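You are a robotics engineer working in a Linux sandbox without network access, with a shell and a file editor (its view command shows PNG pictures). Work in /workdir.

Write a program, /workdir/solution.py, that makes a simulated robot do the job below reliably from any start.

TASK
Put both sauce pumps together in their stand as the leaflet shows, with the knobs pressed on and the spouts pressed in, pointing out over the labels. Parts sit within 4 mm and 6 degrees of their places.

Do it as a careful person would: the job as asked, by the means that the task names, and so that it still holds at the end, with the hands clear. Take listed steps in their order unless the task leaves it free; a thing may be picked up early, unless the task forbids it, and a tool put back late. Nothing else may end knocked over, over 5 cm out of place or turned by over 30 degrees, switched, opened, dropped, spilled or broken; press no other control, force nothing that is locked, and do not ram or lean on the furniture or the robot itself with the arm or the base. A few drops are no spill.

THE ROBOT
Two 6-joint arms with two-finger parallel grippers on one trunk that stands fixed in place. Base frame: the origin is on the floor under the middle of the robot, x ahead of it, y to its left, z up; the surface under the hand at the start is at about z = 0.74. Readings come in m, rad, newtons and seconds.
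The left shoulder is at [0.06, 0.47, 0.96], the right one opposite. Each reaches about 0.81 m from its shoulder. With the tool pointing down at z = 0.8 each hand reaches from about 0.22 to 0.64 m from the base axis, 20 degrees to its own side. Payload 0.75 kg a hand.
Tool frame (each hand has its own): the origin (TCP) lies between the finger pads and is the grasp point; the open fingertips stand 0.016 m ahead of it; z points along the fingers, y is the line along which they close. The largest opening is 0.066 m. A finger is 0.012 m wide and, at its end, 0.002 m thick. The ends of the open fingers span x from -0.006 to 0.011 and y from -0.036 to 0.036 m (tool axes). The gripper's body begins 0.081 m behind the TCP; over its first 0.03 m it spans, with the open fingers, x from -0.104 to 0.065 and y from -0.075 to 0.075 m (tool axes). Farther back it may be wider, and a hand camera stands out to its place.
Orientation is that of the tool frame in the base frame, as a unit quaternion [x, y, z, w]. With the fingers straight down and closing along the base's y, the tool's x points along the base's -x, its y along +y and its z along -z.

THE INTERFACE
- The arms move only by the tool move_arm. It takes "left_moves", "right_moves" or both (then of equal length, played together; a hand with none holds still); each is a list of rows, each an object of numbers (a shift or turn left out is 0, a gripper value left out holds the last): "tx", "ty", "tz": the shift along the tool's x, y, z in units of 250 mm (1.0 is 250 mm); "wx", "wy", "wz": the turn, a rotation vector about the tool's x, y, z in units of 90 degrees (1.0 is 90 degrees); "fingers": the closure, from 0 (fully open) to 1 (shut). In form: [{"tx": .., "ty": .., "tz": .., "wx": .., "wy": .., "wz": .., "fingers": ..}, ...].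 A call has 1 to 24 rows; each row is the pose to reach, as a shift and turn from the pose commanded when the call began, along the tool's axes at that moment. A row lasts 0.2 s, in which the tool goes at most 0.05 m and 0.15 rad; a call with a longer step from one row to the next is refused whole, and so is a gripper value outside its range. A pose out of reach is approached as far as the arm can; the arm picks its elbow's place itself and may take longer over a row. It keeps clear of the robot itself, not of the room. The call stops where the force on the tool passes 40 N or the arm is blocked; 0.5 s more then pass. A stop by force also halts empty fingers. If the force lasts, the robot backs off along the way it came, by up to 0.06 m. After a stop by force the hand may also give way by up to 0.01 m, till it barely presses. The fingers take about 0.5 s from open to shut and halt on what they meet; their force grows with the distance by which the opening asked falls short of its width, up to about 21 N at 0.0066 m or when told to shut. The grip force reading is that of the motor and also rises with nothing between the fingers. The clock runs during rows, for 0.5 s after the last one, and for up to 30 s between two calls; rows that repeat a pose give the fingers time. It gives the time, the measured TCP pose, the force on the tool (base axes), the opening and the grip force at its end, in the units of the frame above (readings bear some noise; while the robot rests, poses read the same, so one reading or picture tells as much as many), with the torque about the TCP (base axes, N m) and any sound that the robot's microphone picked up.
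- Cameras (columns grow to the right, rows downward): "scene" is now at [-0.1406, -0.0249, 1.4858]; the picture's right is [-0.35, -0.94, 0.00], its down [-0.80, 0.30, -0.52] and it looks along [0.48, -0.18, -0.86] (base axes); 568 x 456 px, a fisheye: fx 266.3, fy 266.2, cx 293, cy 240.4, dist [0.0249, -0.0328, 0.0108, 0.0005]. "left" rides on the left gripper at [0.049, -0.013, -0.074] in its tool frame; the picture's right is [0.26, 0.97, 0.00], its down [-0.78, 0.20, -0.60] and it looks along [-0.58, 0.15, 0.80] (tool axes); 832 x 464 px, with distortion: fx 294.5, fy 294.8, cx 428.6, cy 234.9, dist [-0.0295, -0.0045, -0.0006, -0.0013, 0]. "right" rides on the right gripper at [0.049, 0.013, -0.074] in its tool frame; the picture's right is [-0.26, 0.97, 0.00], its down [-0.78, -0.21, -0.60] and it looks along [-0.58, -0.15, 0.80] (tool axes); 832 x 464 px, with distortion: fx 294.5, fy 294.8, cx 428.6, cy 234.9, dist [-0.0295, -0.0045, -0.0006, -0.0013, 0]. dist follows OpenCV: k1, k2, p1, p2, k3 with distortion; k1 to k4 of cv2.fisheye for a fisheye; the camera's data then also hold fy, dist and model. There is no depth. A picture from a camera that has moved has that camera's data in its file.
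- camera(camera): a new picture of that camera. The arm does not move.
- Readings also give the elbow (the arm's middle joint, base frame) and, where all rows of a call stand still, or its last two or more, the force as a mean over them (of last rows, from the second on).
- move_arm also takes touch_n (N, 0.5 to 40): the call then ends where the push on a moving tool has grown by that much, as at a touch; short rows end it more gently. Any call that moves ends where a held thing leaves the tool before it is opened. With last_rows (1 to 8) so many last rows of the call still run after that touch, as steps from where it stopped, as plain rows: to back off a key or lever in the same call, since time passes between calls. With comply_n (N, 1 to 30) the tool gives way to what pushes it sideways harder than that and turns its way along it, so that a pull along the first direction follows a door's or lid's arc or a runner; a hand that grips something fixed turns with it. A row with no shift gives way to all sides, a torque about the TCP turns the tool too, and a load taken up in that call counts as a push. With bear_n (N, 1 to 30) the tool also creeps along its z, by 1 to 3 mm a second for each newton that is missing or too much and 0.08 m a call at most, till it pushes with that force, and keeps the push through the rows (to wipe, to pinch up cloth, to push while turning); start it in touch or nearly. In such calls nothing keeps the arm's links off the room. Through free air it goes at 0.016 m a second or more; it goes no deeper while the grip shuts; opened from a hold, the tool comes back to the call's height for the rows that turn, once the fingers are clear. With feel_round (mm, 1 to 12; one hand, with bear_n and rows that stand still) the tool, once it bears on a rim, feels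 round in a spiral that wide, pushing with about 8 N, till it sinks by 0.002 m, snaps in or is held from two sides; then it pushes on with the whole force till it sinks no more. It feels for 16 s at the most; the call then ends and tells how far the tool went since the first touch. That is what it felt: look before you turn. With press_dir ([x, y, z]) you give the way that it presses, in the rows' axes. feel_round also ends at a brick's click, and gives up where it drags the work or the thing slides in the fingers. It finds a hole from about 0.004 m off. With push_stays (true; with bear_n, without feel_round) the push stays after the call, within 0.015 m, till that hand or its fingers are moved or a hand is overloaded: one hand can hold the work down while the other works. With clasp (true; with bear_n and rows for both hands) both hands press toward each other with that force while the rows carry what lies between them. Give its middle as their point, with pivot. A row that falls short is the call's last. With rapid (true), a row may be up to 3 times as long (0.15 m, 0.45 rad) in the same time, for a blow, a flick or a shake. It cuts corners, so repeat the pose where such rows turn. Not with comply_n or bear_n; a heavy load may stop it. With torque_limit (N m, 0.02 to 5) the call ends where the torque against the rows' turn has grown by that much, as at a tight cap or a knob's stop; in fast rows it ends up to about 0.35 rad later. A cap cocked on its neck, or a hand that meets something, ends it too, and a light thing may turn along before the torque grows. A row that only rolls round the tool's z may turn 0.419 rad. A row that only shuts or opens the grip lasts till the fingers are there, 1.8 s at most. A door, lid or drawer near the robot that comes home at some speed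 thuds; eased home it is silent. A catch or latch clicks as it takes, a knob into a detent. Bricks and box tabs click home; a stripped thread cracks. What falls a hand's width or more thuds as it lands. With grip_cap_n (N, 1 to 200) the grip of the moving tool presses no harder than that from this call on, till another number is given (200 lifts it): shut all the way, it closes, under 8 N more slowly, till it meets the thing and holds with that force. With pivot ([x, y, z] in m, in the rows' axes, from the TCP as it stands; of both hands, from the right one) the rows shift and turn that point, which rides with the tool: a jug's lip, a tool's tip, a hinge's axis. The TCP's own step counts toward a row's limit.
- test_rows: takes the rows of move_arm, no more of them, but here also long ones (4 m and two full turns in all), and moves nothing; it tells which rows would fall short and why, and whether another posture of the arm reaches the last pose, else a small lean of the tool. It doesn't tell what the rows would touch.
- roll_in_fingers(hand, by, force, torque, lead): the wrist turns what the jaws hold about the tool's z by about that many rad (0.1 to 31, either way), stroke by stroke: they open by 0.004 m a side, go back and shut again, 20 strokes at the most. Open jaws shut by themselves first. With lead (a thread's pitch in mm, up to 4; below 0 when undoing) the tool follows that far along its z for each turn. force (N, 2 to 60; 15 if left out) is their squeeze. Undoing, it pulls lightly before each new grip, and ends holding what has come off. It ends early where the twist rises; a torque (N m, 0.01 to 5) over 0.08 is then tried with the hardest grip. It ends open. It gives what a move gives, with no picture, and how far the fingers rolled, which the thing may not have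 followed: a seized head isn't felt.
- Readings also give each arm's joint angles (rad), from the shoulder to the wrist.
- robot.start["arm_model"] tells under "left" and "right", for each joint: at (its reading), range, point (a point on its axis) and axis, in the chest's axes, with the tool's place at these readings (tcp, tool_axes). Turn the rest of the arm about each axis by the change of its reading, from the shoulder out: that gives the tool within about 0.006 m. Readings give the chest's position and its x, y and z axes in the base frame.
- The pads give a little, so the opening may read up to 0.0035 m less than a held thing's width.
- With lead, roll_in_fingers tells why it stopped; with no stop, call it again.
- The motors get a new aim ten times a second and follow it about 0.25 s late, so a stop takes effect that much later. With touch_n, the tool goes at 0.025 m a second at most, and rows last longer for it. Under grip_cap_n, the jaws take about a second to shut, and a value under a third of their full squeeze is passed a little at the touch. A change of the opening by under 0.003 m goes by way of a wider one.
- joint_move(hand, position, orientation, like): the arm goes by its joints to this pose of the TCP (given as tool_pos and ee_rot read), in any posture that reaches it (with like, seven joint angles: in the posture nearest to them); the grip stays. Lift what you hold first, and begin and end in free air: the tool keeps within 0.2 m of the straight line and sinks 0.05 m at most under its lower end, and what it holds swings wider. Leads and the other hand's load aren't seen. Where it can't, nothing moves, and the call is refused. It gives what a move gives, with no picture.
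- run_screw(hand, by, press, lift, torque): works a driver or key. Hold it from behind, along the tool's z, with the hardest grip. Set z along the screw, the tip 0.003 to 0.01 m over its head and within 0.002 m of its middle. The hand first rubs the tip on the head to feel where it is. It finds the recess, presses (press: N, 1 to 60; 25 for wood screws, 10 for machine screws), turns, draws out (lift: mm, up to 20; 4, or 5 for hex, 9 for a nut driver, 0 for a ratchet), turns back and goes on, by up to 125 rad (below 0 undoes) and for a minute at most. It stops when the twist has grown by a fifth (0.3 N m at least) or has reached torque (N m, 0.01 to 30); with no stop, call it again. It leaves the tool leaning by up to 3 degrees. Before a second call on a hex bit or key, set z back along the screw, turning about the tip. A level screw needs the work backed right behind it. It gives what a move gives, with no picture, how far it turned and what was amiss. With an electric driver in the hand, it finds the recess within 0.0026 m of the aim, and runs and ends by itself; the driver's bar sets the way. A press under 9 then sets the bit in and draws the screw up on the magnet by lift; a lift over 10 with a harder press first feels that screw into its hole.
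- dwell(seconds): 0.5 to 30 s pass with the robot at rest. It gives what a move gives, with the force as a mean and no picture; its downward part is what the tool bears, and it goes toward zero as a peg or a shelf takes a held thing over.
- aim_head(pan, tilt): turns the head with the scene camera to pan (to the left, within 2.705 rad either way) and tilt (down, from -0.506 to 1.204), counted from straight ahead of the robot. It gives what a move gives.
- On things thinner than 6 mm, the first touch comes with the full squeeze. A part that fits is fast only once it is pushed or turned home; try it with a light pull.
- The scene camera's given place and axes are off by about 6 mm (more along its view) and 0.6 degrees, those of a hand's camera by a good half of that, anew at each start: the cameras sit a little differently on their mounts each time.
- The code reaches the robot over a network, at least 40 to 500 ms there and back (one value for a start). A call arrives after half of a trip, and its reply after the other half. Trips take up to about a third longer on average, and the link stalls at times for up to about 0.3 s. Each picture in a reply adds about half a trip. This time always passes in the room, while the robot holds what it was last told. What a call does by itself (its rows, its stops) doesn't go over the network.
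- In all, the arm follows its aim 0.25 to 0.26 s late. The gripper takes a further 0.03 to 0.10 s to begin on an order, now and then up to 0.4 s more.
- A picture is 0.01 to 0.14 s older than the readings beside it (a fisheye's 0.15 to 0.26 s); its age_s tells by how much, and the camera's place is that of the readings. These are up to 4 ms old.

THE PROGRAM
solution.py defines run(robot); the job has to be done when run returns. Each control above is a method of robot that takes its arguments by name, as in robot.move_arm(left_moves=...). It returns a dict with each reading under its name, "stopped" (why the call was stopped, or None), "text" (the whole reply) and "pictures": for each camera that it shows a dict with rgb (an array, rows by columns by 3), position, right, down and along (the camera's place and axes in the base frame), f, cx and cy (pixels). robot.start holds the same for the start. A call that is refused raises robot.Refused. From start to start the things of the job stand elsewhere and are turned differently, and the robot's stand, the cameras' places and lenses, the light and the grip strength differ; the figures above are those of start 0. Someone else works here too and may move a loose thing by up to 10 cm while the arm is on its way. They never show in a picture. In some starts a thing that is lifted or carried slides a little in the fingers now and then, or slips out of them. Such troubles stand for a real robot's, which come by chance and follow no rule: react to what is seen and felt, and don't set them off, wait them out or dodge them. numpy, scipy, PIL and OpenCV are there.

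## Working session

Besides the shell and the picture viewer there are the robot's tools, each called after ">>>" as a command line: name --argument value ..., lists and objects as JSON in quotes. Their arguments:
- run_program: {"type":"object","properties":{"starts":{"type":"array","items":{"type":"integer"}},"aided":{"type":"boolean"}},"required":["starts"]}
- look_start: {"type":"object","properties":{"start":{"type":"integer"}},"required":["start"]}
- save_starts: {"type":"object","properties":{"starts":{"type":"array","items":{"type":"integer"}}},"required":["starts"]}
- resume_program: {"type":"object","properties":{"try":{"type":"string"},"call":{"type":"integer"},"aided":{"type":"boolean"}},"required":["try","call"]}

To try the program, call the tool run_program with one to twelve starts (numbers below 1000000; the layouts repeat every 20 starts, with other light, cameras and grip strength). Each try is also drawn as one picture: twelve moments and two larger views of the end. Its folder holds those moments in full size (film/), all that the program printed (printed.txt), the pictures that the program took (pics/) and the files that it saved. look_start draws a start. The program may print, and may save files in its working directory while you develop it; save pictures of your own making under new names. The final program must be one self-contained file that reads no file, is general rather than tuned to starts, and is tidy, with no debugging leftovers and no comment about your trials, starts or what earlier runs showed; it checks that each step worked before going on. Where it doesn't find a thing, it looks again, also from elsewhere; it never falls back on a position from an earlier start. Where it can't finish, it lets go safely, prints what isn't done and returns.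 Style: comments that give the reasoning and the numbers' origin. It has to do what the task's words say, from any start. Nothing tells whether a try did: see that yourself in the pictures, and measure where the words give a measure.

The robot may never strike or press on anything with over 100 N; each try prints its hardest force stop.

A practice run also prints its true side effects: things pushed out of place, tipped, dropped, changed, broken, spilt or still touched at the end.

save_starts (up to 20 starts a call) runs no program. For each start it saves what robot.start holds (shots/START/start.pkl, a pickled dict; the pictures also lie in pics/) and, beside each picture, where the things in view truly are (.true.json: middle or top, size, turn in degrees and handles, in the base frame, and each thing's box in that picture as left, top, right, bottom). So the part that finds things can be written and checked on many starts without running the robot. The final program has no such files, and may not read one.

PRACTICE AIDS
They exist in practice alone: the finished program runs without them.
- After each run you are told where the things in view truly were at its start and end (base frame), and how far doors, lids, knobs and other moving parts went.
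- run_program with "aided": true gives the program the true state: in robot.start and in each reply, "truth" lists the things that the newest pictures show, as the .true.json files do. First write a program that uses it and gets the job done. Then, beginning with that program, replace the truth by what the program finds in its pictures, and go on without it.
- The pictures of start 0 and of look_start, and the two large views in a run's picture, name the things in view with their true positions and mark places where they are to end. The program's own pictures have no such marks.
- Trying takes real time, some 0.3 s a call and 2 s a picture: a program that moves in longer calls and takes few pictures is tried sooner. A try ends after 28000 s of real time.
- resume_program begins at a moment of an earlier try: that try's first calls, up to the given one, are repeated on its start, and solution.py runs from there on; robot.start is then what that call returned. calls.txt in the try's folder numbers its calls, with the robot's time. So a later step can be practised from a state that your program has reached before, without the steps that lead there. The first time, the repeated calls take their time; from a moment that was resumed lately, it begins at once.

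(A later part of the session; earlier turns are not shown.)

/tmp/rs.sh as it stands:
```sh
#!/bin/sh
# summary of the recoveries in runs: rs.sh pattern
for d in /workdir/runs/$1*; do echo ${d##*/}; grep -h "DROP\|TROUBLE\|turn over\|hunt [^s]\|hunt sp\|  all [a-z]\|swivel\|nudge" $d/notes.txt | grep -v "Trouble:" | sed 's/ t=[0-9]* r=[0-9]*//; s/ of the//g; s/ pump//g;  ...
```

>>> run_program --starts '[126,128,131,134,135,136,137,139,144,147]' --aided true

```text
start 126: the program ran to its end; ended at 588 s after 367 calls; force stops 0; side effects: none; picture: runs/030_start126/film.png
truly, at the start (base frame, m): pump stand middle [0.572, -0.059, 0.765], turned -98.0 degrees; red jar middle [0.654, 0.308, 0.791], turned -91.0 degrees; pump barrel middle [0.678, 0.233, 0.788], turned -91.0 degrees; valve ball middle [0.457, 0.161, 0.762], turned -91.0 degrees; pump spring middle [0.532, 0.16, 0.762], turned -91.0 degrees; red piston middle [0.665, -0.251, 0.784], turned -88.0 degrees; pump lid middle [0.509, 0.31, 0.756], turned -91.0 degrees; yellow jar middle [0.655, -0.401, 0.791], turned -88.0 degrees; pump barrel middle [0.677, -0.326, 0.788], turned -88.0 degrees; valve ball middle [0.455, -0.258, 0.762], turned -88.0 degrees; pump spring middle [0.53, -0.256, 0.762], turned -88.0 degrees; yellow piston middle [0.667, 0.158, 0.784], turned -91.0 degrees; pump lid middle [0.51, -0.406, 0.756], turned -88.0 degrees; pump spout middle [0.572, 0.227, 0.77], turned -91.0 degrees; red knob middle [0.467, -0.326, 0.756], turned -88.0 degrees; pump spout middle [0.571, -0.322, 0.77], turned -88.0 degrees
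truly, at the end (base frame, m): pump stand middle [0.403, -0.049, 0.765], turned -90.0 degrees; red jar middle [0.403, 0.0, 0.795], turned -90.0 degrees; pump barrel middle [0.403, -0.001, 0.796], turned -163.0 degrees; valve ball middle [0.721, 0.208, 0.752], turned -120.0 degrees; pump spring middle [0.532, 0.16, 0.762], turned -91.0 degrees; red piston middle [0.665, -0.251, 0.784], turned -88.0 degrees; pump lid middle [0.509, 0.31, 0.756], turned -91.0 degrees; yellow jar middle [0.403, -0.1, 0.795], turned -90.0 degrees; pump barrel middle [0.402, -0.099, 0.796], turned -11.0 degrees; valve ball middle [0.455, -0.258, 0.762], turned -88.0 degrees; pump spring middle [0.53, -0.256, 0.762], turned -88.0 degrees; yellow piston middle [0.667, 0.158, 0.784], turned -91.0 degrees; pump lid middle [0.51, -0.406, 0.756], turned -88.0 degrees; pump spout middle [0.572, 0.227, 0.77], turned -91.0 degrees; red knob middle [0.467, -0.326, 0.756], turned -88.0 degrees; pump spout middle [0.571, -0.322, 0.77], turned -88.0 degrees
[('spout', 'right'), ('ball', 'left'), ('ball', 'right')]
Stopped: the ball of the red pump is not to be found.
Not in place: ball of the red pump, ball of the yellow pump, spring of the red pump, spring of the yellow pump, piston of the red pump, piston of the yellow pump, lid of the red pump, lid of the yellow pump, spout of the red pump, spout of the yellow pump, knob of the red pump, knob of the yellow pump.
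The stand is not back where it stood.
peak MB 251

start 128: the program ran to its end; ended at 740 s after 188 calls; force stops 0; side effects: none; picture: runs/030_start128/film.png
truly, at the start (base frame, m): pump stand middle [0.506, -0.03, 0.765], turned -93.0 degrees; red jar middle [0.66, 0.3, 0.791], turned -90.0 degrees; pump barrel middle [0.685, 0.225, 0.788], turned -90.0 degrees; valve ball middle [0.465, 0.15, 0.762], turned -90.0 degrees; pump spring middle [0.54, 0.15, 0.762], turned -90.0 degrees; red piston middle [0.64, -0.242, 0.784], turned -92.0 degrees; pump lid middle [0.515, 0.3, 0.756], turned -90.0 degrees; yellow jar middle [0.62, -0.391, 0.791], turned -92.0 degrees; pump barrel middle [0.647, -0.317, 0.788], turned -92.0 degrees; valve ball middle [0.43, -0.235, 0.762], turned -92.0 degrees; pump spring middle [0.505, -0.237, 0.762], turned -92.0 degrees; yellow piston middle [0.675, 0.15, 0.784], turned -90.0 degrees; pump lid middle [0.475, -0.387, 0.756], turned -92.0 degrees; pump spout middle [0.579, 0.218, 0.77], turned -90.0 degrees; red knob middle [0.438, -0.303, 0.756], turned -92.0 degrees; pump spout middle [0.541, -0.307, 0.77], turned -92.0 degrees
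truly, at the end (base frame, m): pump stand middle [0.397, -0.044, 0.765], turned -90.0 degrees; red jar middle [0.53, 0.193, 0.798], turned -114.0 degrees; pump barrel middle [0.685, 0.225, 0.788], turned -90.0 degrees; valve ball middle [0.465, 0.15, 0.762], turned -90.0 degrees; pump spring middle [0.54, 0.149, 0.762], turned -90.0 degrees; red piston middle [0.64, -0.242, 0.784], turned -92.0 degrees; pump lid middle [0.515, 0.3, 0.756], turned -90.0 degrees; yellow jar middle [0.62, -0.391, 0.791], turned -92.0 degrees; pump barrel middle [0.647, -0.317, 0.788], turned -92.0 degrees; valve ball middle [0.43, -0.235, 0.762], turned -92.0 degrees; yellow piston middle [0.675, 0.15, 0.784], turned -90.0 degrees; pump lid middle [0.475, -0.387, 0.756], turned -92.0 degrees; pump spout middle [0.582, 0.233, 0.769], turned -132.0 degrees; red knob middle [0.438, -0.303, 0.756], turned -92.0 degrees; pump spout middle [0.541, -0.307, 0.77], turned -92.0 degrees; yellow knob middle [0.475, 0.218, 0.756], turned -90.0 degrees
[('knob', 'left'), ('ball', 'left'), ('spout', 'right')]
Stopped: no hand can take the jar of the red pump.
Not in place: jar of the red pump, jar of the yellow pump, barrel of the red pump, barrel of the yellow pump, ball of the red pump, ball of the yellow pump, spring of the red pump, spring of the yellow pump, piston of the red pump, piston of the yellow pump, lid of the red pump, lid of the yellow pump, spout of the red pump, spout of the yellow pump, knob of the red pump, knob of the yellow pump.
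The stand is not back where it stood.
peak MB 249

start 131: the program ran to its end; ended at 1043 s after 702 calls; force stops 0; side effects: none; picture: runs/030_start131/film.png
truly, at the start (base frame, m): pump stand middle [0.515, -0.064, 0.765], turned -77.0 degrees; red jar middle [0.651, 0.312, 0.791], turned -90.0 degrees; pump barrel middle [0.676, 0.237, 0.788], turned -90.0 degrees; valve ball middle [0.456, 0.163, 0.762], turned -90.0 degrees; pump spring middle [0.531, 0.163, 0.762], turned -90.0 degrees; red piston middle [0.675, -0.25, 0.784], turned -90.0 degrees; pump lid middle [0.506, 0.313, 0.756], turned -90.0 degrees; yellow jar middle [0.66, -0.4, 0.791], turned -90.0 degrees; pump barrel middle [0.685, -0.325, 0.788], turned -90.0 degrees; valve ball middle [0.465, -0.25, 0.762], turned -90.0 degrees; pump spring middle [0.54, -0.25, 0.762], turned -90.0 degrees; yellow piston middle [0.666, 0.162, 0.784], turned -90.0 degrees; pump lid middle [0.515, -0.4, 0.756], turned -90.0 degrees; pump spout middle [0.57, 0.231, 0.77], turned -90.0 degrees; red knob middle [0.475, -0.318, 0.756], turned -90.0 degrees; pump spout middle [0.579, -0.318, 0.77], turned -90.0 degrees
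truly, at the end (base frame, m): pump stand middle [0.504, -0.062, 0.765], turned -91.0 degrees; red jar middle [0.504, -0.012, 0.795], turned -91.0 degrees; red piston middle [0.504, -0.012, 0.85], turned -166.0 degrees; pump lid middle [0.504, -0.013, 0.848], turned -91.0 degrees; yellow jar middle [0.502, -0.11, 0.795], turned -91.0 degrees; yellow piston middle [0.501, -0.11, 0.85], turned -125.0 degrees; pump lid middle [0.501, -0.11, 0.848], turned -91.0 degrees; pump spout middle [0.451, -0.012, 0.873], turned -91.0 degrees; red knob middle [0.504, -0.012, 0.894], turned -55.0 degrees; pump spout middle [0.449, -0.108, 0.873], turned -91.0 degrees; yellow knob middle [0.501, -0.11, 0.894], turned 176.0 degrees; sauce pump set parts tray middle [0.575, -0.33, 0.762], turned -90.0 degrees; sauce pump set parts tray middle [0.566, 0.243, 0.762], turned -90.0 degrees
[('knob', 'left'), ('jar', 'right'), ('piston', 'left')]
Both pumps are together.
peak MB 250

start 134: the program ran to its end; ended at 1078 s after 747 calls; force stops 0; side effects: none; picture: runs/030_start134/film.png
truly, at the start (base frame, m): pump stand middle [0.521, -0.047, 0.765], turned -114.0 degrees; red jar middle [0.66, 0.3, 0.791], turned -90.0 degrees; pump barrel middle [0.685, 0.225, 0.788], turned -90.0 degrees; valve ball middle [0.465, 0.15, 0.762], turned -90.0 degrees; pump spring middle [0.54, 0.15, 0.762], turned -90.0 degrees; red piston middle [0.654, -0.253, 0.784], turned -93.0 degrees; pump lid middle [0.515, 0.3, 0.756], turned -90.0 degrees; yellow jar middle [0.632, -0.402, 0.791], turned -93.0 degrees; pump barrel middle [0.661, -0.328, 0.788], turned -93.0 degrees; valve ball middle [0.444, -0.243, 0.762], turned -93.0 degrees; pump spring middle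 [0.519, -0.247, 0.762], turned -93.0 degrees; yellow piston middle [0.675, 0.15, 0.784], turned -90.0 degrees; pump lid middle [0.488, -0.395, 0.756], turned -93.0 degrees; pump spout middle [0.579, 0.218, 0.77], turned -90.0 degrees; red knob middle [0.451, -0.312, 0.756], turned -93.0 degrees; pump spout middle [0.555, -0.316, 0.77], turned -93.0 degrees
truly, at the end (base frame, m): pump stand middle [0.504, -0.051, 0.765], turned -94.0 degrees; red jar middle [0.506, -0.002, 0.795], turned -94.0 degrees; red piston middle [0.505, -0.002, 0.85], turned -64.0 degrees; pump lid middle [0.505, -0.003, 0.848], turned -94.0 degrees; yellow jar middle [0.499, -0.1, 0.795], turned -94.0 degrees; yellow piston middle [0.498, -0.1, 0.85], turned -128.0 degrees; pump lid middle [0.499, -0.099, 0.848], turned -94.0 degrees; pump spout middle [0.453, 0.001, 0.873], turned -94.0 degrees; red knob middle [0.505, -0.002, 0.894], turned -20.0 degrees; pump spout middle [0.446, -0.096, 0.873], turned -94.0 degrees; yellow knob middle [0.498, -0.1, 0.894], turned -173.0 degrees; sauce pump set parts tray middle [0.547, -0.332, 0.762], turned -92.0 degrees; sauce pump set parts tray middle [0.575, 0.23, 0.762], turned -90.0 degrees
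[('lid', 'right'), ('ball', 'right'), ('spring', 'left')]
Both pumps are together.
peak MB 251

start 135: the program ran to its end; ended at 910 s after 648 calls; force stops 0; side effects: none; picture: runs/030_start135/film.png
truly, at the start (base frame, m): pump stand middle [0.583, -0.064, 0.765], turned -104.0 degrees; red jar middle [0.66, 0.3, 0.791], turned -90.0 degrees; pump barrel middle [0.685, 0.225, 0.788], turned -90.0 degrees; valve ball middle [0.465, 0.15, 0.762], turned -90.0 degrees; pump spring middle [0.54, 0.15, 0.762], turned -90.0 degrees; red piston middle [0.667, -0.249, 0.784], turned -88.0 degrees; pump lid middle [0.515, 0.3, 0.756], turned -90.0 degrees; yellow jar middle [0.657, -0.399, 0.791], turned -88.0 degrees; pump barrel middle [0.679, -0.324, 0.788], turned -88.0 degrees; valve ball middle [0.457, -0.256, 0.762], turned -88.0 degrees; pump spring middle [0.532, -0.254, 0.762], turned -88.0 degrees; yellow piston middle [0.675, 0.15, 0.784], turned -90.0 degrees; pump lid middle [0.512, -0.404, 0.756], turned -88.0 degrees; pump spout middle [0.579, 0.218, 0.77], turned -90.0 degrees; red knob middle [0.469, -0.324, 0.756], turned -88.0 degrees; pump spout middle [0.573, -0.32, 0.77], turned -88.0 degrees
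truly, at the end (base frame, m): pump stand middle [0.575, -0.064, 0.765], turned -91.0 degrees; red jar middle [0.574, -0.015, 0.795], turned -91.0 degrees; red piston middle [0.573, -0.015, 0.85], turned -41.0 degrees; pump lid middle [0.573, -0.015, 0.848], turned -91.0 degrees; yellow jar middle [0.573, -0.113, 0.795], turned -91.0 degrees; yellow piston middle [0.572, -0.112, 0.85], turned -125.0 degrees; pump lid middle [0.572, -0.112, 0.848], turned -91.0 degrees; pump spout middle [0.521, -0.015, 0.873], turned -91.0 degrees; red knob middle [0.573, -0.015, 0.894], turned 53.0 degrees; pump spout middle [0.521, -0.111, 0.873], turned -91.0 degrees; yellow knob middle [0.572, -0.112, 0.894], turned -79.0 degrees; sauce pump set parts tray middle [0.569, -0.332, 0.762], turned -88.0 degrees; sauce pump set parts tray middle [0.575, 0.23, 0.762], turned -90.0 degrees
[('ball', 'left'), ('piston', 'left'), ('knob', 'left')]
Both pumps are together.
peak MB 250

start 136: the program ran to its end; ended at 893 s after 648 calls; force stops 0; side effects: none; picture: runs/030_start136/film.png
truly, at the start (base frame, m): pump stand middle [0.538, -0.062, 0.765], turned -77.0 degrees; red jar middle [0.657, 0.302, 0.791], turned -91.0 degrees; pump barrel middle [0.68, 0.227, 0.788], turned -91.0 degrees; valve ball middle [0.459, 0.157, 0.762], turned -91.0 degrees; pump spring middle [0.534, 0.155, 0.762], turned -91.0 degrees; red piston middle [0.655, -0.255, 0.784], turned -92.0 degrees; pump lid middle [0.512, 0.306, 0.756], turned -91.0 degrees; yellow jar middle [0.634, -0.404, 0.791], turned -92.0 degrees; pump barrel middle [0.662, -0.33, 0.788], turned -92.0 degrees; valve ball middle [0.445, -0.247, 0.762], turned -92.0 degrees; pump spring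 middle [0.52, -0.249, 0.762], turned -92.0 degrees; yellow piston middle [0.669, 0.152, 0.784], turned -91.0 degrees; pump lid middle [0.49, -0.398, 0.756], turned -92.0 degrees; pump spout middle [0.574, 0.222, 0.77], turned -91.0 degrees; red knob middle [0.453, -0.315, 0.756], turned -92.0 degrees; pump spout middle [0.556, -0.319, 0.77], turned -92.0 degrees
truly, at the end (base frame, m): pump stand middle [0.522, -0.06, 0.765], turned -91.0 degrees; red jar middle [0.522, -0.011, 0.795], turned -91.0 degrees; red piston middle [0.52, -0.011, 0.85], turned -44.0 degrees; pump lid middle [0.521, -0.012, 0.848], turned -91.0 degrees; yellow jar middle [0.52, -0.109, 0.795], turned -91.0 degrees; yellow piston middle [0.519, -0.108, 0.85], turned -123.0 degrees; pump lid middle [0.519, -0.108, 0.848], turned -91.0 degrees; pump spout middle [0.469, -0.011, 0.873], turned -91.0 degrees; red knob middle [0.52, -0.011, 0.894], turned 3.0 degrees; pump spout middle [0.467, -0.108, 0.873], turned -90.0 degrees; yellow knob middle [0.519, -0.108, 0.894], turned -169.0 degrees; sauce pump set parts tray middle [0.552, -0.331, 0.762], turned -92.0 degrees; sauce pump set parts tray middle [0.57, 0.234, 0.762], turned -91.0 degrees
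[('jar', 'right'), ('ball', 'right'), ('lid', 'right')]
Both pumps are together.
peak MB 250

start 137: the program ran to its end; ended at 1141 s after 672 calls; force stops 0; side effects: none; picture: runs/030_start137/film.png
truly, at the start (base frame, m): pump stand middle [0.519, -0.05, 0.765], turned -69.0 degrees; red jar middle [0.66, 0.3, 0.791], turned -90.0 degrees; pump barrel middle [0.685, 0.225, 0.788], turned -90.0 degrees; valve ball middle [0.465, 0.15, 0.762], turned -90.0 degrees; pump spring middle [0.54, 0.15, 0.762], turned -90.0 degrees; red piston middle [0.675, -0.25, 0.784], turned -90.0 degrees; pump lid middle [0.515, 0.3, 0.756], turned -90.0 degrees; yellow jar middle [0.66, -0.4, 0.791], turned -90.0 degrees; pump barrel middle [0.685, -0.325, 0.788], turned -90.0 degrees; valve ball middle [0.465, -0.25, 0.762], turned -90.0 degrees; pump spring middle [0.54, -0.25, 0.762], turned -90.0 degrees; yellow piston middle [0.675, 0.15, 0.784], turned -90.0 degrees; pump lid middle [0.515, -0.4, 0.756], turned -90.0 degrees; pump spout middle [0.579, 0.218, 0.77], turned -90.0 degrees; red knob middle [0.475, -0.318, 0.756], turned -90.0 degrees; pump spout middle [0.579, -0.318, 0.77], turned -90.0 degrees
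truly, at the end (base frame, m): pump stand middle [0.512, -0.049, 0.765], turned -89.0 degrees; red jar middle [0.51, 0.0, 0.795], turned -89.0 degrees; red piston middle [0.509, 0.0, 0.85], turned -39.0 degrees; pump lid middle [0.509, -0.001, 0.848], turned -89.0 degrees; yellow jar middle [0.512, -0.098, 0.795], turned -89.0 degrees; yellow piston middle [0.511, -0.098, 0.85], turned -122.0 degrees; pump lid middle [0.512, -0.097, 0.848], turned -89.0 degrees; pump spout middle [0.457, -0.002, 0.873], turned -89.0 degrees; red knob middle [0.509, 0.0, 0.894], turned 108.0 degrees; pump spout middle [0.46, -0.099, 0.873], turned -88.0 degrees; yellow knob middle [0.511, -0.098, 0.894], turned 175.0 degrees; sauce pump set parts tray middle [0.575, -0.33, 0.762], turned -90.0 degrees; sauce pump set parts tray middle [0.575, 0.23, 0.762], turned -90.0 degrees
[('jar', 'left'), ('lid', 'left'), ('knob', 'left')]
Both pumps are together.
peak MB 251

start 139: the program ran to its end; ended at 1168 s after 735 calls; force stops 0; side effects: none; picture: runs/030_start139/film.png
truly, at the start (base frame, m): pump stand middle [0.607, -0.045, 0.765], turned -74.0 degrees; red jar middle [0.66, 0.3, 0.791], turned -90.0 degrees; pump barrel middle [0.685, 0.225, 0.788], turned -90.0 degrees; valve ball middle [0.465, 0.15, 0.762], turned -90.0 degrees; pump spring middle [0.54, 0.15, 0.762], turned -90.0 degrees; red piston middle [0.66, -0.25, 0.784], turned -92.0 degrees; pump lid middle [0.515, 0.3, 0.756], turned -90.0 degrees; yellow jar middle [0.64, -0.399, 0.791], turned -92.0 degrees; pump barrel middle [0.668, -0.325, 0.788], turned -92.0 degrees; valve ball middle [0.451, -0.242, 0.762], turned -92.0 degrees; pump spring middle [0.525, -0.245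, 0.762], turned -92.0 degrees; yellow piston middle [0.675, 0.15, 0.784], turned -90.0 degrees; pump lid middle [0.495, -0.394, 0.756], turned -92.0 degrees; pump spout middle [0.579, 0.218, 0.77], turned -90.0 degrees; red knob middle [0.458, -0.311, 0.756], turned -92.0 degrees; pump spout middle [0.562, -0.314, 0.77], turned -92.0 degrees
truly, at the end (base frame, m): pump stand middle [0.59, -0.043, 0.765], turned -91.0 degrees; red jar middle [0.59, 0.006, 0.795], turned -91.0 degrees; red piston middle [0.589, 0.006, 0.85], turned -55.0 degrees; pump lid middle [0.589, 0.005, 0.848], turned -91.0 degrees; yellow jar middle [0.588, -0.092, 0.795], turned -91.0 degrees; yellow piston middle [0.585, -0.09, 0.851], turned -134.0 degrees; pump lid middle [0.584, -0.089, 0.855], turned -105.0 degrees; pump spout middle [0.537, 0.006, 0.874], turned -91.0 degrees; red knob middle [0.589, 0.006, 0.894], turned -90.0 degrees; pump spout middle [0.534, -0.075, 0.88], turned -106.0 degrees; yellow knob middle [0.582, -0.088, 0.895], turned -66.0 degrees; sauce pump set parts tray middle [0.557, -0.327, 0.762], turned -92.0 degrees; sauce pump set parts tray middle [0.575, 0.23, 0.762], turned -90.0 degrees
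[('knob', 'left'), ('spring', 'left'), ('spout', 'right')]
Both pumps are together.
peak MB 253

start 144: the program ran to its end; ended at 1020 s after 653 calls; force stops 0; side effects: none; picture: runs/030_start144/film.png
truly, at the start (base frame, m): pump stand middle [0.571, -0.053, 0.765], turned -119.0 degrees; red jar middle [0.66, 0.3, 0.791], turned -90.0 degrees; pump barrel middle [0.685, 0.225, 0.788], turned -90.0 degrees; valve ball middle [0.465, 0.15, 0.762], turned -90.0 degrees; pump spring middle [0.54, 0.15, 0.762], turned -90.0 degrees; red piston middle [0.629, -0.264, 0.784], turned -92.0 degrees; pump lid middle [0.515, 0.3, 0.756], turned -90.0 degrees; yellow jar middle [0.608, -0.413, 0.791], turned -92.0 degrees; pump barrel middle [0.636, -0.339, 0.788], turned -92.0 degrees; valve ball middle [0.419, -0.256, 0.762], turned -92.0 degrees; pump spring middle [0.494, -0.259, 0.762], turned -92.0 degrees; yellow piston middle [0.675, 0.15, 0.784], turned -90.0 degrees; pump lid middle [0.464, -0.408, 0.756], turned -92.0 degrees; pump spout middle [0.579, 0.218, 0.77], turned -90.0 degrees; red knob middle [0.426, -0.325, 0.756], turned -92.0 degrees; pump spout middle [0.53, -0.328, 0.77], turned -92.0 degrees
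truly, at the end (base frame, m): pump stand middle [0.401, -0.059, 0.765], turned -91.0 degrees; red jar middle [0.402, -0.009, 0.795], turned -91.0 degrees; red piston middle [0.402, -0.009, 0.85], turned -46.0 degrees; pump lid middle [0.402, -0.009, 0.848], turned -92.0 degrees; yellow jar middle [0.399, -0.11, 0.795], turned -91.0 degrees; yellow piston middle [0.398, -0.11, 0.85], turned -122.0 degrees; pump lid middle [0.399, -0.11, 0.848], turned -91.0 degrees; pump spout middle [0.35, -0.008, 0.873], turned -92.0 degrees; red knob middle [0.426, -0.324, 0.756], turned -92.0 degrees; pump spout middle [0.297, -0.325, 0.746], turned 148.0 degrees; yellow knob middle [0.475, 0.218, 0.756], turned -90.0 degrees; sauce pump set parts tray middle [0.525, -0.34, 0.762], turned -92.0 degrees; sauce pump set parts tray middle [0.575, 0.23, 0.762], turned -90.0 degrees
[('knob', 'left'), ('spout', 'right'), ('ball', 'right')]
Stopped: no hand can take the spout of the yellow pump.
Not in place: spout of the yellow pump, knob of the red pump, knob of the yellow pump.
The stand is not back where it stood.
peak MB 251

start 147: the program ran to its end; ended at 1156 s after 734 calls; force stops 0; side effects: none; picture: runs/030_start147/film.png
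truly, at the start (base frame, m): pump stand middle [0.6, -0.038, 0.765], turned -91.0 degrees; red jar middle [0.657, 0.316, 0.791], turned -91.0 degrees; pump barrel middle [0.681, 0.24, 0.788], turned -91.0 degrees; valve ball middle [0.459, 0.169, 0.762], turned -91.0 degrees; pump spring middle [0.534, 0.168, 0.762], turned -91.0 degrees; red piston middle [0.661, -0.245, 0.784], turned -91.0 degrees; pump lid middle [0.512, 0.318, 0.756], turned -91.0 degrees; yellow jar middle [0.643, -0.395, 0.791], turned -91.0 degrees; pump barrel middle [0.67, -0.32, 0.788], turned -91.0 degrees; valve ball middle [0.451, -0.242, 0.762], turned -91.0 degrees; pump spring middle [0.526, -0.243, 0.762], turned -91.0 degrees; yellow piston middle [0.669, 0.165, 0.784], turned -91.0 degrees; pump lid middle [0.498, -0.393, 0.756], turned -91.0 degrees; pump spout middle [0.574, 0.235, 0.77], turned -91.0 degrees; red knob middle [0.46, -0.31, 0.756], turned -91.0 degrees; pump spout middle [0.563, -0.312, 0.77], turned -91.0 degrees
truly, at the end (base frame, m): pump stand middle [0.593, -0.039, 0.765], turned -90.0 degrees; red jar middle [0.591, 0.01, 0.795], turned -90.0 degrees; red piston middle [0.591, 0.01, 0.85], turned -41.0 degrees; pump lid middle [0.591, 0.009, 0.848], turned -90.0 degrees; yellow jar middle [0.592, -0.088, 0.795], turned -90.0 degrees; yellow piston middle [0.591, -0.088, 0.85], turned -125.0 degrees; pump lid middle [0.591, -0.087, 0.848], turned -90.0 degrees; pump spout middle [0.538, 0.009, 0.874], turned -89.0 degrees; red knob middle [0.591, 0.01, 0.894], turned -95.0 degrees; pump spout middle [0.539, -0.087, 0.873], turned -91.0 degrees; yellow knob middle [0.591, -0.088, 0.894], turned 176.0 degrees; sauce pump set parts tray middle [0.559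, -0.324, 0.762], turned -91.0 degrees; sauce pump set parts tray middle [0.571, 0.248, 0.762], turned -91.0 degrees
[('spout', 'right'), ('knob', 'left'), ('jar', 'left')]
Both pumps are together.
peak MB 251
```

```bash
cd /workdir; sh /tmp/rs.sh 030_start139 50; grep -n "=====\|placed\|truth\|push\b" runs/030_start139/notes.txt | tail -48 | cut -c1-420
```

```text
030_start139
 all valve ball [400 1 764] t55
 all valve ball [399 -98 764] t47
[235] DROP spring red [539.84 154.1 781.27] tilt 2
[238] TROUBLE 0 the spring red missing
 all spring [510 145 755] t90; valve ball [399 -98 764] t47
[247] hunt spring red 27 0.48 [513.81 149.69 753.9 ] [91.27 79.8 ]
[247] turn over left [0.35 0.16 0.74] [0. -150. 38.8 52.5] [-0. 0. 29.]
[268] TROUBLE 1 the spring red missing
 all valve ball [399 -98 764] t47
[277] hunt spring red 1 0.63 [346.77 159.72 756.92] [1.45 1.97]
 all valve ball [400 1 764] t56
 all valve ball [399 -98 764] t47
[507] DROP spout yellow [581.75 -315.48 786.51] tilt 1
[510] TROUBLE 0 the spout yellow missing
 all spout [587 -309 752] t100
[519] hunt spout yellow 27 0.47 [591.17 -305.45 752.16] [93.19 66.6 ]
[519] turn over right [0.36 -0.23 0.75] [94. 60. 12.22 11.5 ] [0. -3.25 20.82]
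[537] TROUBLE 1 the spout yellow missing
 all spout [330 -240 748] t100
[546] hunt spout yellow 27 0.72 [329.2 -234. 748.1] [101.87 60.57]
[546] turn over right [0.36 -0.23 0.75] [94. 60. 4.39 3.5 ] [-0. 0. 13.]
[566] TROUBLE 2 the spout yellow missing
[605] hunt spout yellow 60 0.34 [348.16 -89. 868.32] [3.27 -7.53]
 all yellow piston [398 -96 851] t4
[614] DROP knob red [457.14 -307.56 790.23] tilt 1
[617] TROUBLE 0 the knob red missing
[626] hunt knob red 1 0.77 [458.36 -305.15 756.4 ] [0.43 2.18]
 all yellow piston [399 -96 851] t3; yellow knob [397 -95 895] t3
[712] TROUBLE 0 the spout yellow missing
 all yellow piston [585 -90 851] t5; yellow knob [582 -88 895] t5
[731] hunt spout yellow 60 0.0 [-52.62 -0. 36.45] [0. 0.]
628:[429 t=652 r=1078] ===== lid of the yellow pump
681:[465 t=701 r=1177]   placed lid of the yellow pump [ 0.24  0.15  0.17 -0.   -0.22 -0.08] [  0.79 253.8 ]
682:[465 t=701 r=1177]   truth red jar [ 1 50 55] t0 z8-103; barrel [ 0 49 56] t0 z12-100; red piston [  0  49 111] t0 z70-151; lid [  1  49 108] t0 z96-121; yellow jar [ -1 -50  55] t0 z8-103; barrel [ -1 -50  56] t0 z12-100; yellow piston [ -1 -50 110] t0 z70-151; lid [  0 -49 108] t0 z96-121
685:[465 t=701 r=1177] ===== spout of the red pump
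723:[495 t=748 r=1270]   placed spout of the red pump [ 0.    0.35  0.3  -0.73 -0.3   0.37] [  0.71 123.  ]
724:[495 t=748 r=1270]   truth red jar [ 0 50 55] t0 z8-103; barrel [ 0 49 56] t0 z12-100; red piston [  0  49 110] t0 z70-151; lid [  1  50 108] t0 z96-121; yellow jar [ -1 -50  55] t0 z8-103; barrel [ -1 -50  56] t0 z12-100; yellow piston [ -1 -50 110] t0 z70-151; lid [  0 -49 108] t0 z96-121; spout [-51  49 134] t0 z110-158
727:[495 t=748 r=1270] ===== spout of the yellow pump
755:[510 t=773 r=1296]   truth red jar [ 0 50 55] t0 z8-103; barrel [ 0 49 56] t0 z12-100; red piston [  0  49 110] t0 z70-151; lid [  1  50 108] t0 z96-121; yellow jar [ -1 -50  55] t0 z8-103; barrel [ -1 -50  56] t0 z12-100; yellow piston [ -1 -50 110] t0 z70-151; lid [  0 -49 108] t0 z96-121; spout [-51  49 134] t0 z110-158
767:[519 t=785 r=1326] ===== spout of the yellow pump
798:[537 t=834 r=1389]   truth red jar [ 0 50 55] t0 z8-103; barrel [ 0 49 56] t0 z12-100; red piston [  0  49 110] t0 z70-151; lid [  1  50 108] t0 z96-121; yellow jar [ -1 -50  55] t0 z8-103; barrel [ -1 -50  56] t0 z12-100; yellow piston [ -1 -50 110] t0 z70-151; lid [  0 -49 108] t0 z96-121; spout [-51  49 134] t0 z110-158
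808:[546 t=848 r=1411] ===== spout of the yellow pump
841:[566 t=888 r=1469]   truth red jar [ 0 50 55] t0 z8-103; barrel [ 0 49 56] t0 z12-100; red piston [  0  49 110] t0 z70-151; lid [  1  50 108] t0 z96-121; yellow jar [ -1 -50  55] t0 z8-103; barrel [ -1 -50  56] t0 z12-100; yellow piston [ -1 -50 110] t0 z70-151; lid [  0 -49 108] t0 z96-121; spout [-51  49 134] t0 z110-158
851:[575 t=902 r=1490] ===== spout of the yellow pump
890:[605 t=954 r=1607]   placed spout of the yellow pump [ 0.91 -0.15 -3.23  0.17 -1.62 -1.97] [ 0.29 97.3 ]
891:[605 t=954 r=1607]   truth red jar [ 0 50 55] t0 z8-103; barrel [ 0 49 56] t0 z12-100; red piston [  0  49 110] t0 z70-151; lid [  1  50 108] t0 z96-121; yellow jar [  0 -49  55] t0 z8-103; barrel [  0 -49  56] t0 z12-100; yellow piston [ -2 -48 111] t4 z70-152; lid [ -2 -47 115] t0 z103-128; spout [-51  49 134] t0 z110-158; spout [-54 -37 140] t1 z115-164
894:[605 t=954 r=1607] ===== knob of the red pump
919:[617 t=976 r=1637]   truth red jar [ 0 50 55] t0 z8-103; barrel [ 0 49 56] t0 z12-100; red piston [  0  49 110] t0 z70-151; lid [  1  50 108] t0 z96-121; yellow jar [  0 -49  55] t0 z8-103; barrel [  0 -49  56] t0 z12-100; yellow piston [ -2 -48 111] t4 z70-152; lid [ -2 -47 115] t0 z103-128; spout [-51  49 134] t0 z110-158; spout [-54 -37 140] t1 z115-164
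929:[626 t=989 r=1656] ===== knob of the red pump
963:[651 t=1026 r=1722]   placed knob of the red pump [-0.24 -0.09  0.27 -0.16 -0.17 -0.  ] [  0.92 112.5 ]
964:[651 t=1026 r=1722]   truth red jar [ 1 50 55] t0 z8-103; barrel [ 1 50 56] t0 z12-100; red piston [  1  50 110] t0 z70-151; lid [  1  50 108] t0 z96-121; yellow jar [  0 -49  55] t0 z8-103; barrel [  0 -49  56] t0 z12-100; yellow piston [ -2 -48 111] t4 z70-152; lid [ -2 -47 115] t0 z103-128; spout [-51  50 134] t0 z110-158; red knob [  1  50 154] t0 z142-167; spout [-54 -37 140] t1 z115-164
967:[651 t=1026 r=1722] ===== knob of the yellow pump
1002:[677 t=1066 r=1798]   placed knob of the yellow pump [-0.16  0.15  0.39  0.43 -0.36  0.  ] [  0.87 111.5 ]
1003:[677 t=1066 r=1798]   truth red jar [ 1 50 55] t0 z8-103; barrel [ 1 50 56] t0 z12-100; red piston [  1  50 110] t0 z70-151; lid [  1  50 108] t0 z96-121; yellow jar [  0 -49  55] t0 z8-103; barrel [  0 -49  56] t0 z12-100; yellow piston [ -1 -48 111] t3 z70-152; lid [ -2 -47 115] t0 z103-128; spout [-51  50 134] t0 z110-158; red knob [  1  50 154] t0 z142-167; spout [-54 -37 140] t1 z115-164; yellow knob [ -3 -
1006:[677 t=1066 r=1798] push [209.3    1.76   0.     0.     0.    16.53]
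1011:[686 t=1083 r=1845]   push [175.56   0.41  -0.16] width 200 z [29.39 29.07] [-10.    7.8   1. ] [-10.2  -8.8   1.1]
1012:[687 t=1085 r=1856]   push [157.84   0.18  -0.27] width 199 z [31.93 31.57] [-13.1  10.7   3.8] [-12.8 -11.4   3.4]
1013:[688 t=1086 r=1867]   push [140.75  -0.12   0.57] width 199 z [31.85 31.68] [-12.   10.    2.2] [-14.4 -10.8   3.6]
1014:[689 t=1088 r=1877]   push [122.69  -0.21   0.58] width 199 z [32.71 31.96] [-13.9  11.    4.2] [-13.8 -10.9   3.3]
1015:[690 t=1090 r=1887]   push [105.39  -0.27   0.5 ] width 199 z [32.71 32.07] [-12.9   9.9   2.5] [-13.5 -10.1   3.3]
1016:[691 t=1092 r=1895]   push [89.61 -0.65  0.63] width 199 z [32.06 31.87] [-13.4  10.9   2.3] [-15.6 -11.6   3.4]
1017:[692 t=1093 r=1908]   push [72.41 -0.45  0.18] width 200 z [33.46 32.81] [-13.9  10.6   2.4] [-13.3  -9.2   2. ]
1018:[693 t=1095 r=1920]   push [55.75 -0.28  0.55] width 200 z [32.67 31.94] [-13.4   8.9   2.1] [-12.5 -10.3   2.1]
1019:[694 t=1096 r=1930]   push [38.9  -0.18  0.54] width 200 z [33.   32.66] [-17.2  13.7   4.8] [-14.  -11.    3.4]
1020:[695 t=1098 r=1942]   push [21.85 -0.25  1.23] width 200 z [33.35 33.51] [-13.5  11.    2.3] [-16.6 -10.    3.6]
1021:[696 t=1100 r=1954]   push [ 4.24 -0.42  0.98] width 200 z [33.4  32.44] [-14.1  11.7   2.3] [-14.9 -10.7   2.5]
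1035:[708 t=1118 r=1989]   placed jar of the red pump [-0.13 -0.83 -0.59  0.82 -0.02 -0.18] [ 0.92 40.  ]
1036:[708 t=1118 r=1989]   placed lid of the red pump [ 0.27 -0.41 -0.48 -0.2   0.04  0.19] [  0.82 174.  ]
1037:[708 t=1118 r=1989]   placed spout of the red pump [-0.26  0.08  0.92 -0.44 -0.82 -0.08] [ 0.66 93.15]
1038:[708 t=1118 r=1989]   placed knob of the red pump [ 0.09  0.03  0.16 -0.21  0.28 -0.  ] [ 0.84 71.75]
1058:[712 t=1124 r=1998]   truth red jar [-1 49 55] t0 z8-103; barrel [-2 49 56] t0 z12-100; red piston [ -2  49 110] t0 z70-151; lid [ -2  48 108] t0 z96-121; yellow jar [ -1 -49  55] t0 z8-103; barrel [ -1 -49  56] t0 z12-100; yellow piston [ -4 -47 111] t5 z70-153; lid [ -5 -46 115] t0 z103-128; spout [-54  48 134] t0 z110-158; red knob [ -2  49 154] t0 z142-167; spout [-55 -33 140] t1 z115-164; yellow knob [ -7 -
1079:[727 t=1151 r=2040]   placed jar of the red pump [-0.08 -0.65 -0.42  0.65 -0.14 -0.16] [ 0.92 39.  ]
1080:[727 t=1151 r=2040]   placed lid of the red pump [ 0.1  -0.49 -0.46 -0.07  0.31  0.21] [  0.85 173.65]
1081:[727 t=1151 r=2040]   placed spout of the red pump [-0.18  0.06  0.76 -0.73 -0.99 -0.36] [ 0.65 98.85]
1082:[727 t=1151 r=2040]   placed knob of the red pump [ 0.22 -0.09  0.24 -0.43  0.11  0.  ] [ 0.84 63.75]
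1092:[731 t=1157 r=2050]   placed jar of the yellow pump [ 0.35  0.64  2.14 -0.47 -0.55 -0.99] [ 0.67 56.  ]
1093:[731 t=1157 r=2050]   placed lid of the yellow pump [ 0.09  0.2   1.73  0.94 -0.75 -2.02] [  0.37 191.9 ]
1094:[731 t=1157 r=2050]   placed spout of the yellow pump [ 0.  0.  0. -0.  0. -0.] [0. 0.]
1095:[731 t=1157 r=2050]   placed knob of the yellow pump [-0.27  0.03 -0.73 -0.45 -0.63 -0.  ] [ 0.8  57.35]
```

View /workdir/runs/030_start139/film.png

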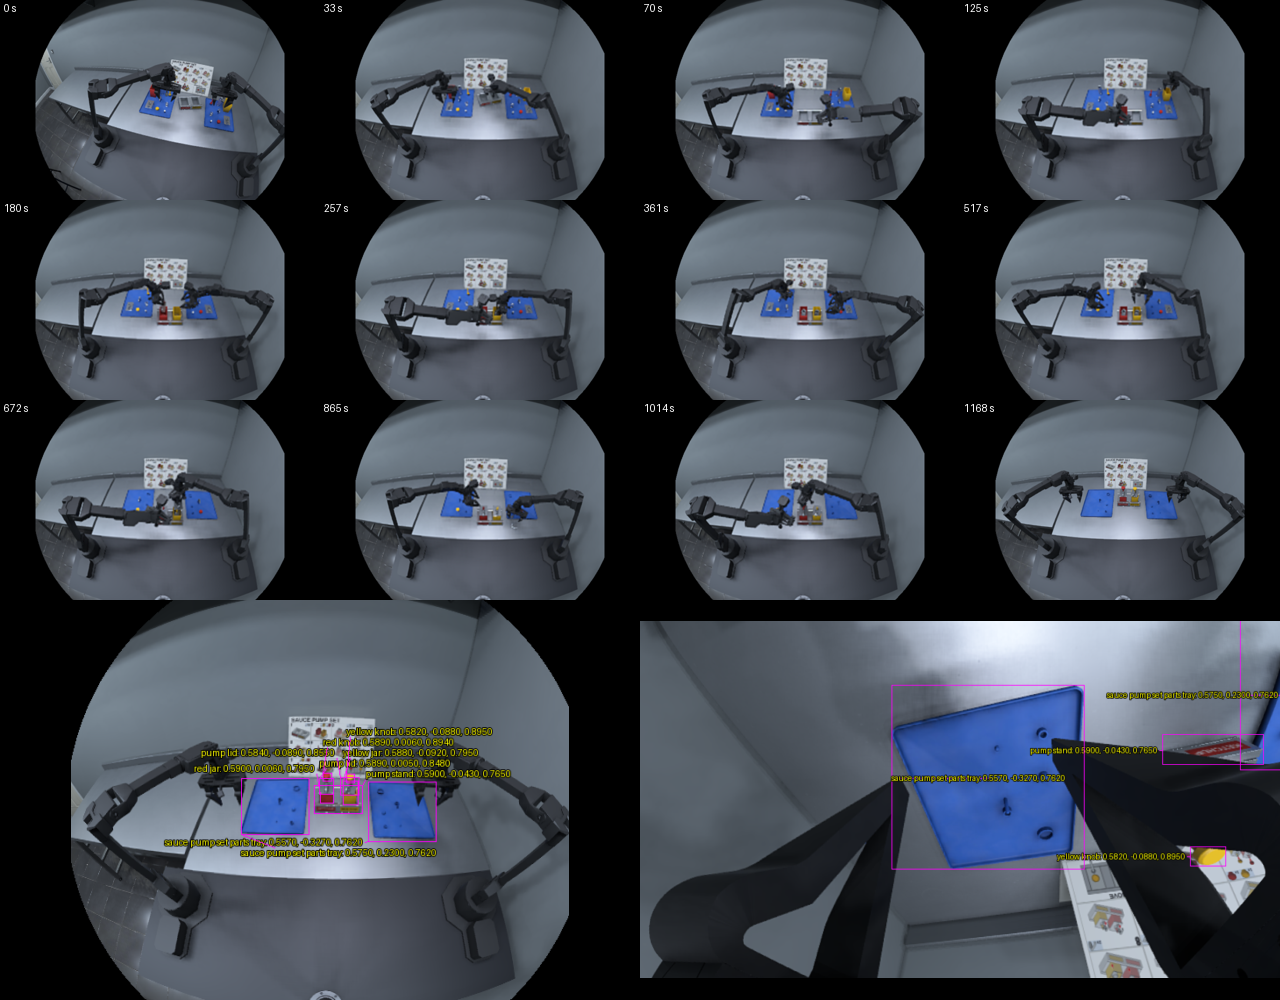

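```bash
cd /workdir; sed -n '851,891p;1040,1100p' runs/030_start139/notes.txt | grep -v "truth\| hand  " | cut -c1-230; ls runs/030_start139/o06[0-1]* runs/030_start139/o059* runs/030_start139/o07*
```

```text
[575 t=902 r=1490] ===== spout of the yellow pump
[575 t=902 r=1491] plan right lean 52.0 [ 1.15  0.86  1.83 -1.13  0.99  2.6 ] [0.6  0.58 1.82 1.45 0.71 1.01]
[578 t=912 r=1502]     spout of the yellow pump   [-1.41  0.21 -0.15 -1.16 -2.48  0.7 ] sd [0.66 0.57 0.54 0.95 0.71 0.86] [  0.51 140.85]
[578 t=912 r=1502]     needed spout of the yellow pump [  0.51 140.85]
[580 t=915 r=1505]     spout of the yellow pump   [ 0.55 -0.11 -0.41  1.27  0.54  0.12] sd [0.52 0.45 0.3  0.57 0.41 0.67] [  0.54 167.5 ]
[580 t=915 r=1505]     needed spout of the yellow pump [  0.54 167.5 ]
[581 t=917 r=1507]       reach [-0.72  0.81  0.18]
[581 t=917 r=1507] at grasp [-0.72  0.81  0.18 -0.57 -0.16  0.31]
[582 t=918 r=1508] gap 0.0133 moved [-0.44  1.32  0.38 -0.55 -0.28  0.47]
[583 t=920 r=1511] lifted, gap 0.0133
[584 t=920 r=1513]     grip                       [ 0.4  -0.18  0.67  0.01  2.75  0.47] sd [0.32 0.32 0.13 0.35 0.34 0.59] [  0.83 138.25]
[584 t=920 r=1513]     needed spout of the yellow pump [  0.83 138.25]
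[588 t=928 r=1534]     grip                       [-0.01  0.13  0.01  0.44 -0.03  0.08] sd [0.14 0.2  0.34 0.52 0.52 0.29] [  0.77 146.25]
[588 t=928 r=1534]     needed stand [  0.79 850.75] spout of the yellow pump [  0.77 146.25]
[588 t=928 r=1534]   seen [-1.27  1.7  26.54] [0.35 0.11 0.48] pad [-0.04 -1.32 22.13]
[589 t=931 r=1543]   down 0.0 [0.28 0.4  0.24] [ 0.8 -0.3  0.9]
[591 t=931 r=1548]     grip                       [-0.09  0.09 -0.05  0.15 -0.12 -0.01] sd [0.13 0.19 0.32 0.54 0.5  0.28] [  0.8 160.4]
[591 t=931 r=1548]     needed stand [  0.79 792.15] spout of the yellow pump [  0.8 160.4]
[591 t=931 r=1548]   seen [0.43 0.38 7.26] [ 0.1  -0.1  -0.32] pad [ 0.06 -1.4  22.18]
[592 t=933 r=1555]       reach [ 0.1   0.01 -0.35]
[593 t=935 r=1560]   down 5.3 [0.78 0.57 6.14] [ 0.1 -0.2  2.7]
[594 t=936 r=1566]   down 0.0 [1.28 1.89 4.01] [-0.5 -2.   4.7]
[595 t=937 r=1571]   down 0.0 [1.38 2.73 6.  ] [-3.  -4.1 10.6]
[596 t=938 r=1576] !!! heard: snap
[596 t=938 r=1576]   press 7 [ 1.32  2.02 -9.17] [-1.38 -3.2   8.84]
[597 t=940 r=1581]   above seat [1.32 2.44 0.52]
[605 t=954 r=1605]     spout of the yellow pump   [ 0.91 -0.18 -3.23  0.13 -1.63 -1.85] sd [0.76 1.03 0.77 1.52 1.39 1.34] [ 0.29 97.3 ]
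[605 t=954 r=1605]     stand                      [ 0.18 -0.11 -0.    0.   -0.    0.21] sd [0.9  0.9  0.01 0.01 0.01 0.42] [  0.72 368.6 ]
[605 t=954 r=1605]     needed stand [   0.62 1088.7 ] spout of the yellow pump [ 0.29 97.3 ]
[605 t=954 r=1606] hunt spout of the yellow pump 60 trials [0.33 0.32 0.19 0.33 0.12 0.34 0.18 0.16 0.16 0.12] 0.34 [348.16 -89.   868.32] [ 3.27 -7.53]
[605 t=954 r=1607]   placed spout of the yellow pump [ 0.91 -0.15 -3.23  0.17 -1.62 -1.97] [ 0.29 97.3 ]
[712 t=1124 r=1998]     jar of the yellow pump     [ 0.69  0.18  1.5  -0.61 -0.92 -0.66] sd [0.87 0.87 1.   0.62 0.6  0.74] [ 0.69 65.  ]
[712 t=1124 r=1998]     lid of the yellow pump     [ 0.95 -0.87  0.43  0.16 -2.25 -2.76] sd [0.7  0.68 1.02 1.3  0.82 1.01] [  0.4 134.9]
[712 t=1124 r=1998]     spout of the yellow pump   [ 0.7   0.62 -2.12 -0.77 -0.18 -2.97] sd [1.06 1.06 1.1  1.62 1.53 1.45] [ 0.2 76.5]
[712 t=1124 r=1998]     knob of the yellow pump    [-0.    0.02 -0.22 -0.28 -0.22 -0.01] sd [0.95 0.82 1.21 1.39 1.43 0.1 ] [ 0.89 82.1 ]
[712 t=1124 r=1998]     stand                      [ 0.29  0.19  0.   -0.   -0.    0.27] sd [0.54 0.29 0.01 0.01 0.01 0.13] [  0.71 515.5 ]
[712 t=1124 r=1998]     needed stand [   0.66 1206.55] jar of the yellow pump [  0.53 371.5 ] lid of the yellow pump [  0.33 211.4 ] spout of the yellow pump [ 0.2 76.5] knob of the yellow pump [ 0.89 82.1 ]
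[712 t=1124 r=1998] TROUBLE 0 the spout of the yellow pump is not where it was
[712 t=1124 r=1998] Traceback (most recent call last):
  File "solution.py", line 2076, in check_pumps
    look_over(bench, parts)
    ~~~~~~~~~^^^^^^^^^^^^^^
  File "solution.py", line 2013, in look_over
    found = bench.look(watch_both(bench, middle, slope), middle, [bench.stand, *parts], doubts | {bench.stand: LEVEL})
  File "solution.py", line 1131, in look
    raise Missing(thing)
<run_path>.Missing: the spout of the yellow pump is not where it was

[712 t=1124 r=1998]   all yellow piston [585 -90 851] t5; yellow knob [582 -88 895] t5
[718 t=1132 r=2011]     needed stand [   0.59 1115.35]
[718 t=1132 r=2012] hunt spout of the yellow pump 9 trials [0.33 0.39 0.14 0.22 0.15 0.2  0.15 0.16] 0.39 [537.16 -73.7  877.72] [ 7.47 -9.52]
[718 t=1132 r=2012] making room
[721 t=1141 r=2024]     needed
[723 t=1144 r=2030]     needed
[723 t=1144 r=2030] hunt spout of the yellow pump 96 trials [0.58 0.33 0.06 0.6  0.12 0.33 0.29 0.04 0.   0.01 0.03] 0.6 [548.33 -53.9  746.96] [94.21 90.14]
[723 t=1144 r=2030] hunt spout of the yellow pump 27 trials [0.56 0.6  0.59 0.26 0.59 0.53 0.4  0.24 0.28] 0.6 [551.57 -58.   742.74] [106.51  94.6 ]
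[727 t=1151 r=2040]     jar of the red pump        [ 0.66 -0.9  -0.43  0.68 -0.1  -0.32] sd [0.96 0.96 1.22 0.78 0.79 0.9 ] [ 0.92 39.  ]
[727 t=1151 r=2040]     lid of the red pump        [ 0.11 -0.47 -0.38 -0.06  0.34  0.24] sd [0.6  0.63 1.21 0.98 0.86 0.96] [  0.85 173.65]
[727 t=1151 r=2040]     spout of the red pump      [ 0.02  0.05  0.26 -0.77 -0.6  -0.22] sd [0.56 0.82 0.6  1.28 0.96 0.87] [ 0.65 98.85]
[727 t=1151 r=2040]     knob of the red pump       [ 0.22 -0.11  0.32 -0.49 -0.01 -0.  ] sd [0.85 0.75 1.34 1.38 1.47 0.01] [ 0.84 63.75]
[727 t=1151 r=2040]     stand                      [ 0.11 -0.19 -0.   -0.   -0.    0.01] sd [0.51 0.28 0.01 0.01 0.01 0.14] [  0.69 454.25]
[727 t=1151 r=2040]     needed stand [   0.68 1130.25] jar of the red pump [  0.81 393.25] lid of the red pump [  0.78 272.5 ] spout of the red pump [ 0.65 98.85] knob of the red pump [ 0.84 63.75]
[727 t=1151 r=2040]   placed jar of the red pump [-0.08 -0.65 -0.42  0.65 -0.14 -0.16] [ 0.92 39.  ]
[727 t=1151 r=2040]   placed lid of the red pump [ 0.1  -0.49 -0.46 -0.07  0.31  0.21] [  0.85 173.65]
[727 t=1151 r=2040]   placed spout of the red pump [-0.18  0.06  0.76 -0.73 -0.99 -0.36] [ 0.65 98.85]
[727 t=1151 r=2040]   placed knob of the red pump [ 0.22 -0.09  0.24 -0.43  0.11  0.  ] [ 0.84 63.75]
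[731 t=1157 r=2050]     jar of the yellow pump     [ 0.25  0.76  2.08 -0.49 -0.56 -0.79] sd [0.91 0.88 0.97 0.63 0.66 0.8 ] [ 0.67 56.  ]
[731 t=1157 r=2050]     lid of the yellow pump     [-0.41  0.02  1.5   0.92 -0.8  -1.65] sd [0.7  0.61 0.99 1.2  0.81 1.02] [  0.37 191.9 ]
[731 t=1157 r=2050]     spout of the yellow pump   [-603.28   36.6  -740.21   70.35   88.43  -53.91] sd [1.5 1.5 2.  2.  2.  2. ] [0. 0.]
[731 t=1157 r=2050]     knob of the yellow pump    [-0.22 -0.   -0.81 -0.25 -0.41 -0.01] sd [0.96 0.83 1.23 1.43 1.52 0.12] [ 0.8  57.35]
[731 t=1157 r=2050]     stand                      [ 0.26  0.35  0.   -0.   -0.    0.24] sd [0.53 0.28 0.01 0.01 0.01 0.13] [  0.7 533.9]
[731 t=1157 r=2050]     needed stand [   0.66 1159.65] jar of the yellow pump [  0.52 318.25] lid of the yellow pump [  0.37 191.9 ] spout of the yellow pump [0. 0.] knob of the yellow pump [ 0.8  57.35]
[731 t=1157 r=2050] hunt spout of the yellow pump 60 trials [0. 0. 0. 0. 0. 0. 0. 0. 0. 0.] 0.0 [-52.62  -0.    36.45] [0. 0.]
[731 t=1157 r=2050]   placed jar of the yellow pump [ 0.35  0.64  2.14 -0.47 -0.55 -0.99] [ 0.67 56.  ]
[731 t=1157 r=2050]   placed lid of the yellow pump [ 0.09  0.2   1.73  0.94 -0.75 -2.02] [  0.37 191.9 ]
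[731 t=1157 r=2050]   placed spout of the yellow pump [ 0.  0.  0. -0.  0. -0.] [0. 0.]
[731 t=1157 r=2050]   placed knob of the yellow pump [-0.27  0.03 -0.73 -0.45 -0.63 -0.  ] [ 0.8  57.35]
[735 t=1168 r=2060] cpu 157
runs/030_start139/o0591_look_0.jpg
runs/030_start139/o0591_look_1.jpg
runs/030_start139/o0605_hunt_0.jpg
runs/030_start139/o0605_hunt_1.jpg
runs/030_start139/o0605_look_0.jpg
runs/030_start139/o0605_look_1.jpg
runs/030_start139/o0608_look_0.jpg
runs/030_start139/o0610_look_0.jpg
runs/030_start139/o0704_look_0.jpg
runs/030_start139/o0704_look_1.jpg
runs/030_start139/o0708_look_0.jpg
runs/030_start139/o0708_look_1.jpg
runs/030_start139/o0712_look_0.jpg
runs/030_start139/o0712_look_1.jpg
runs/030_start139/o0718_hunt_0.jpg
runs/030_start139/o0718_hunt_1.jpg
runs/030_start139/o0718_look_0.jpg
runs/030_start139/o0718_look_1.jpg
runs/030_start139/o0721_look_0.jpg
runs/030_start139/o0723_hunt_0.jpg
runs/030_start139/o0723_hunt_1.jpg
runs/030_start139/o0723_look_0.jpg
runs/030_start139/o0727_look_0.jpg
runs/030_start139/o0727_look_1.jpg
runs/030_start139/o0731_hunt_0.jpg
runs/030_start139/o0731_hunt_1.jpg
runs/030_start139/o0731_look_0.jpg
runs/030_start139/o0731_look_1.jpg
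```

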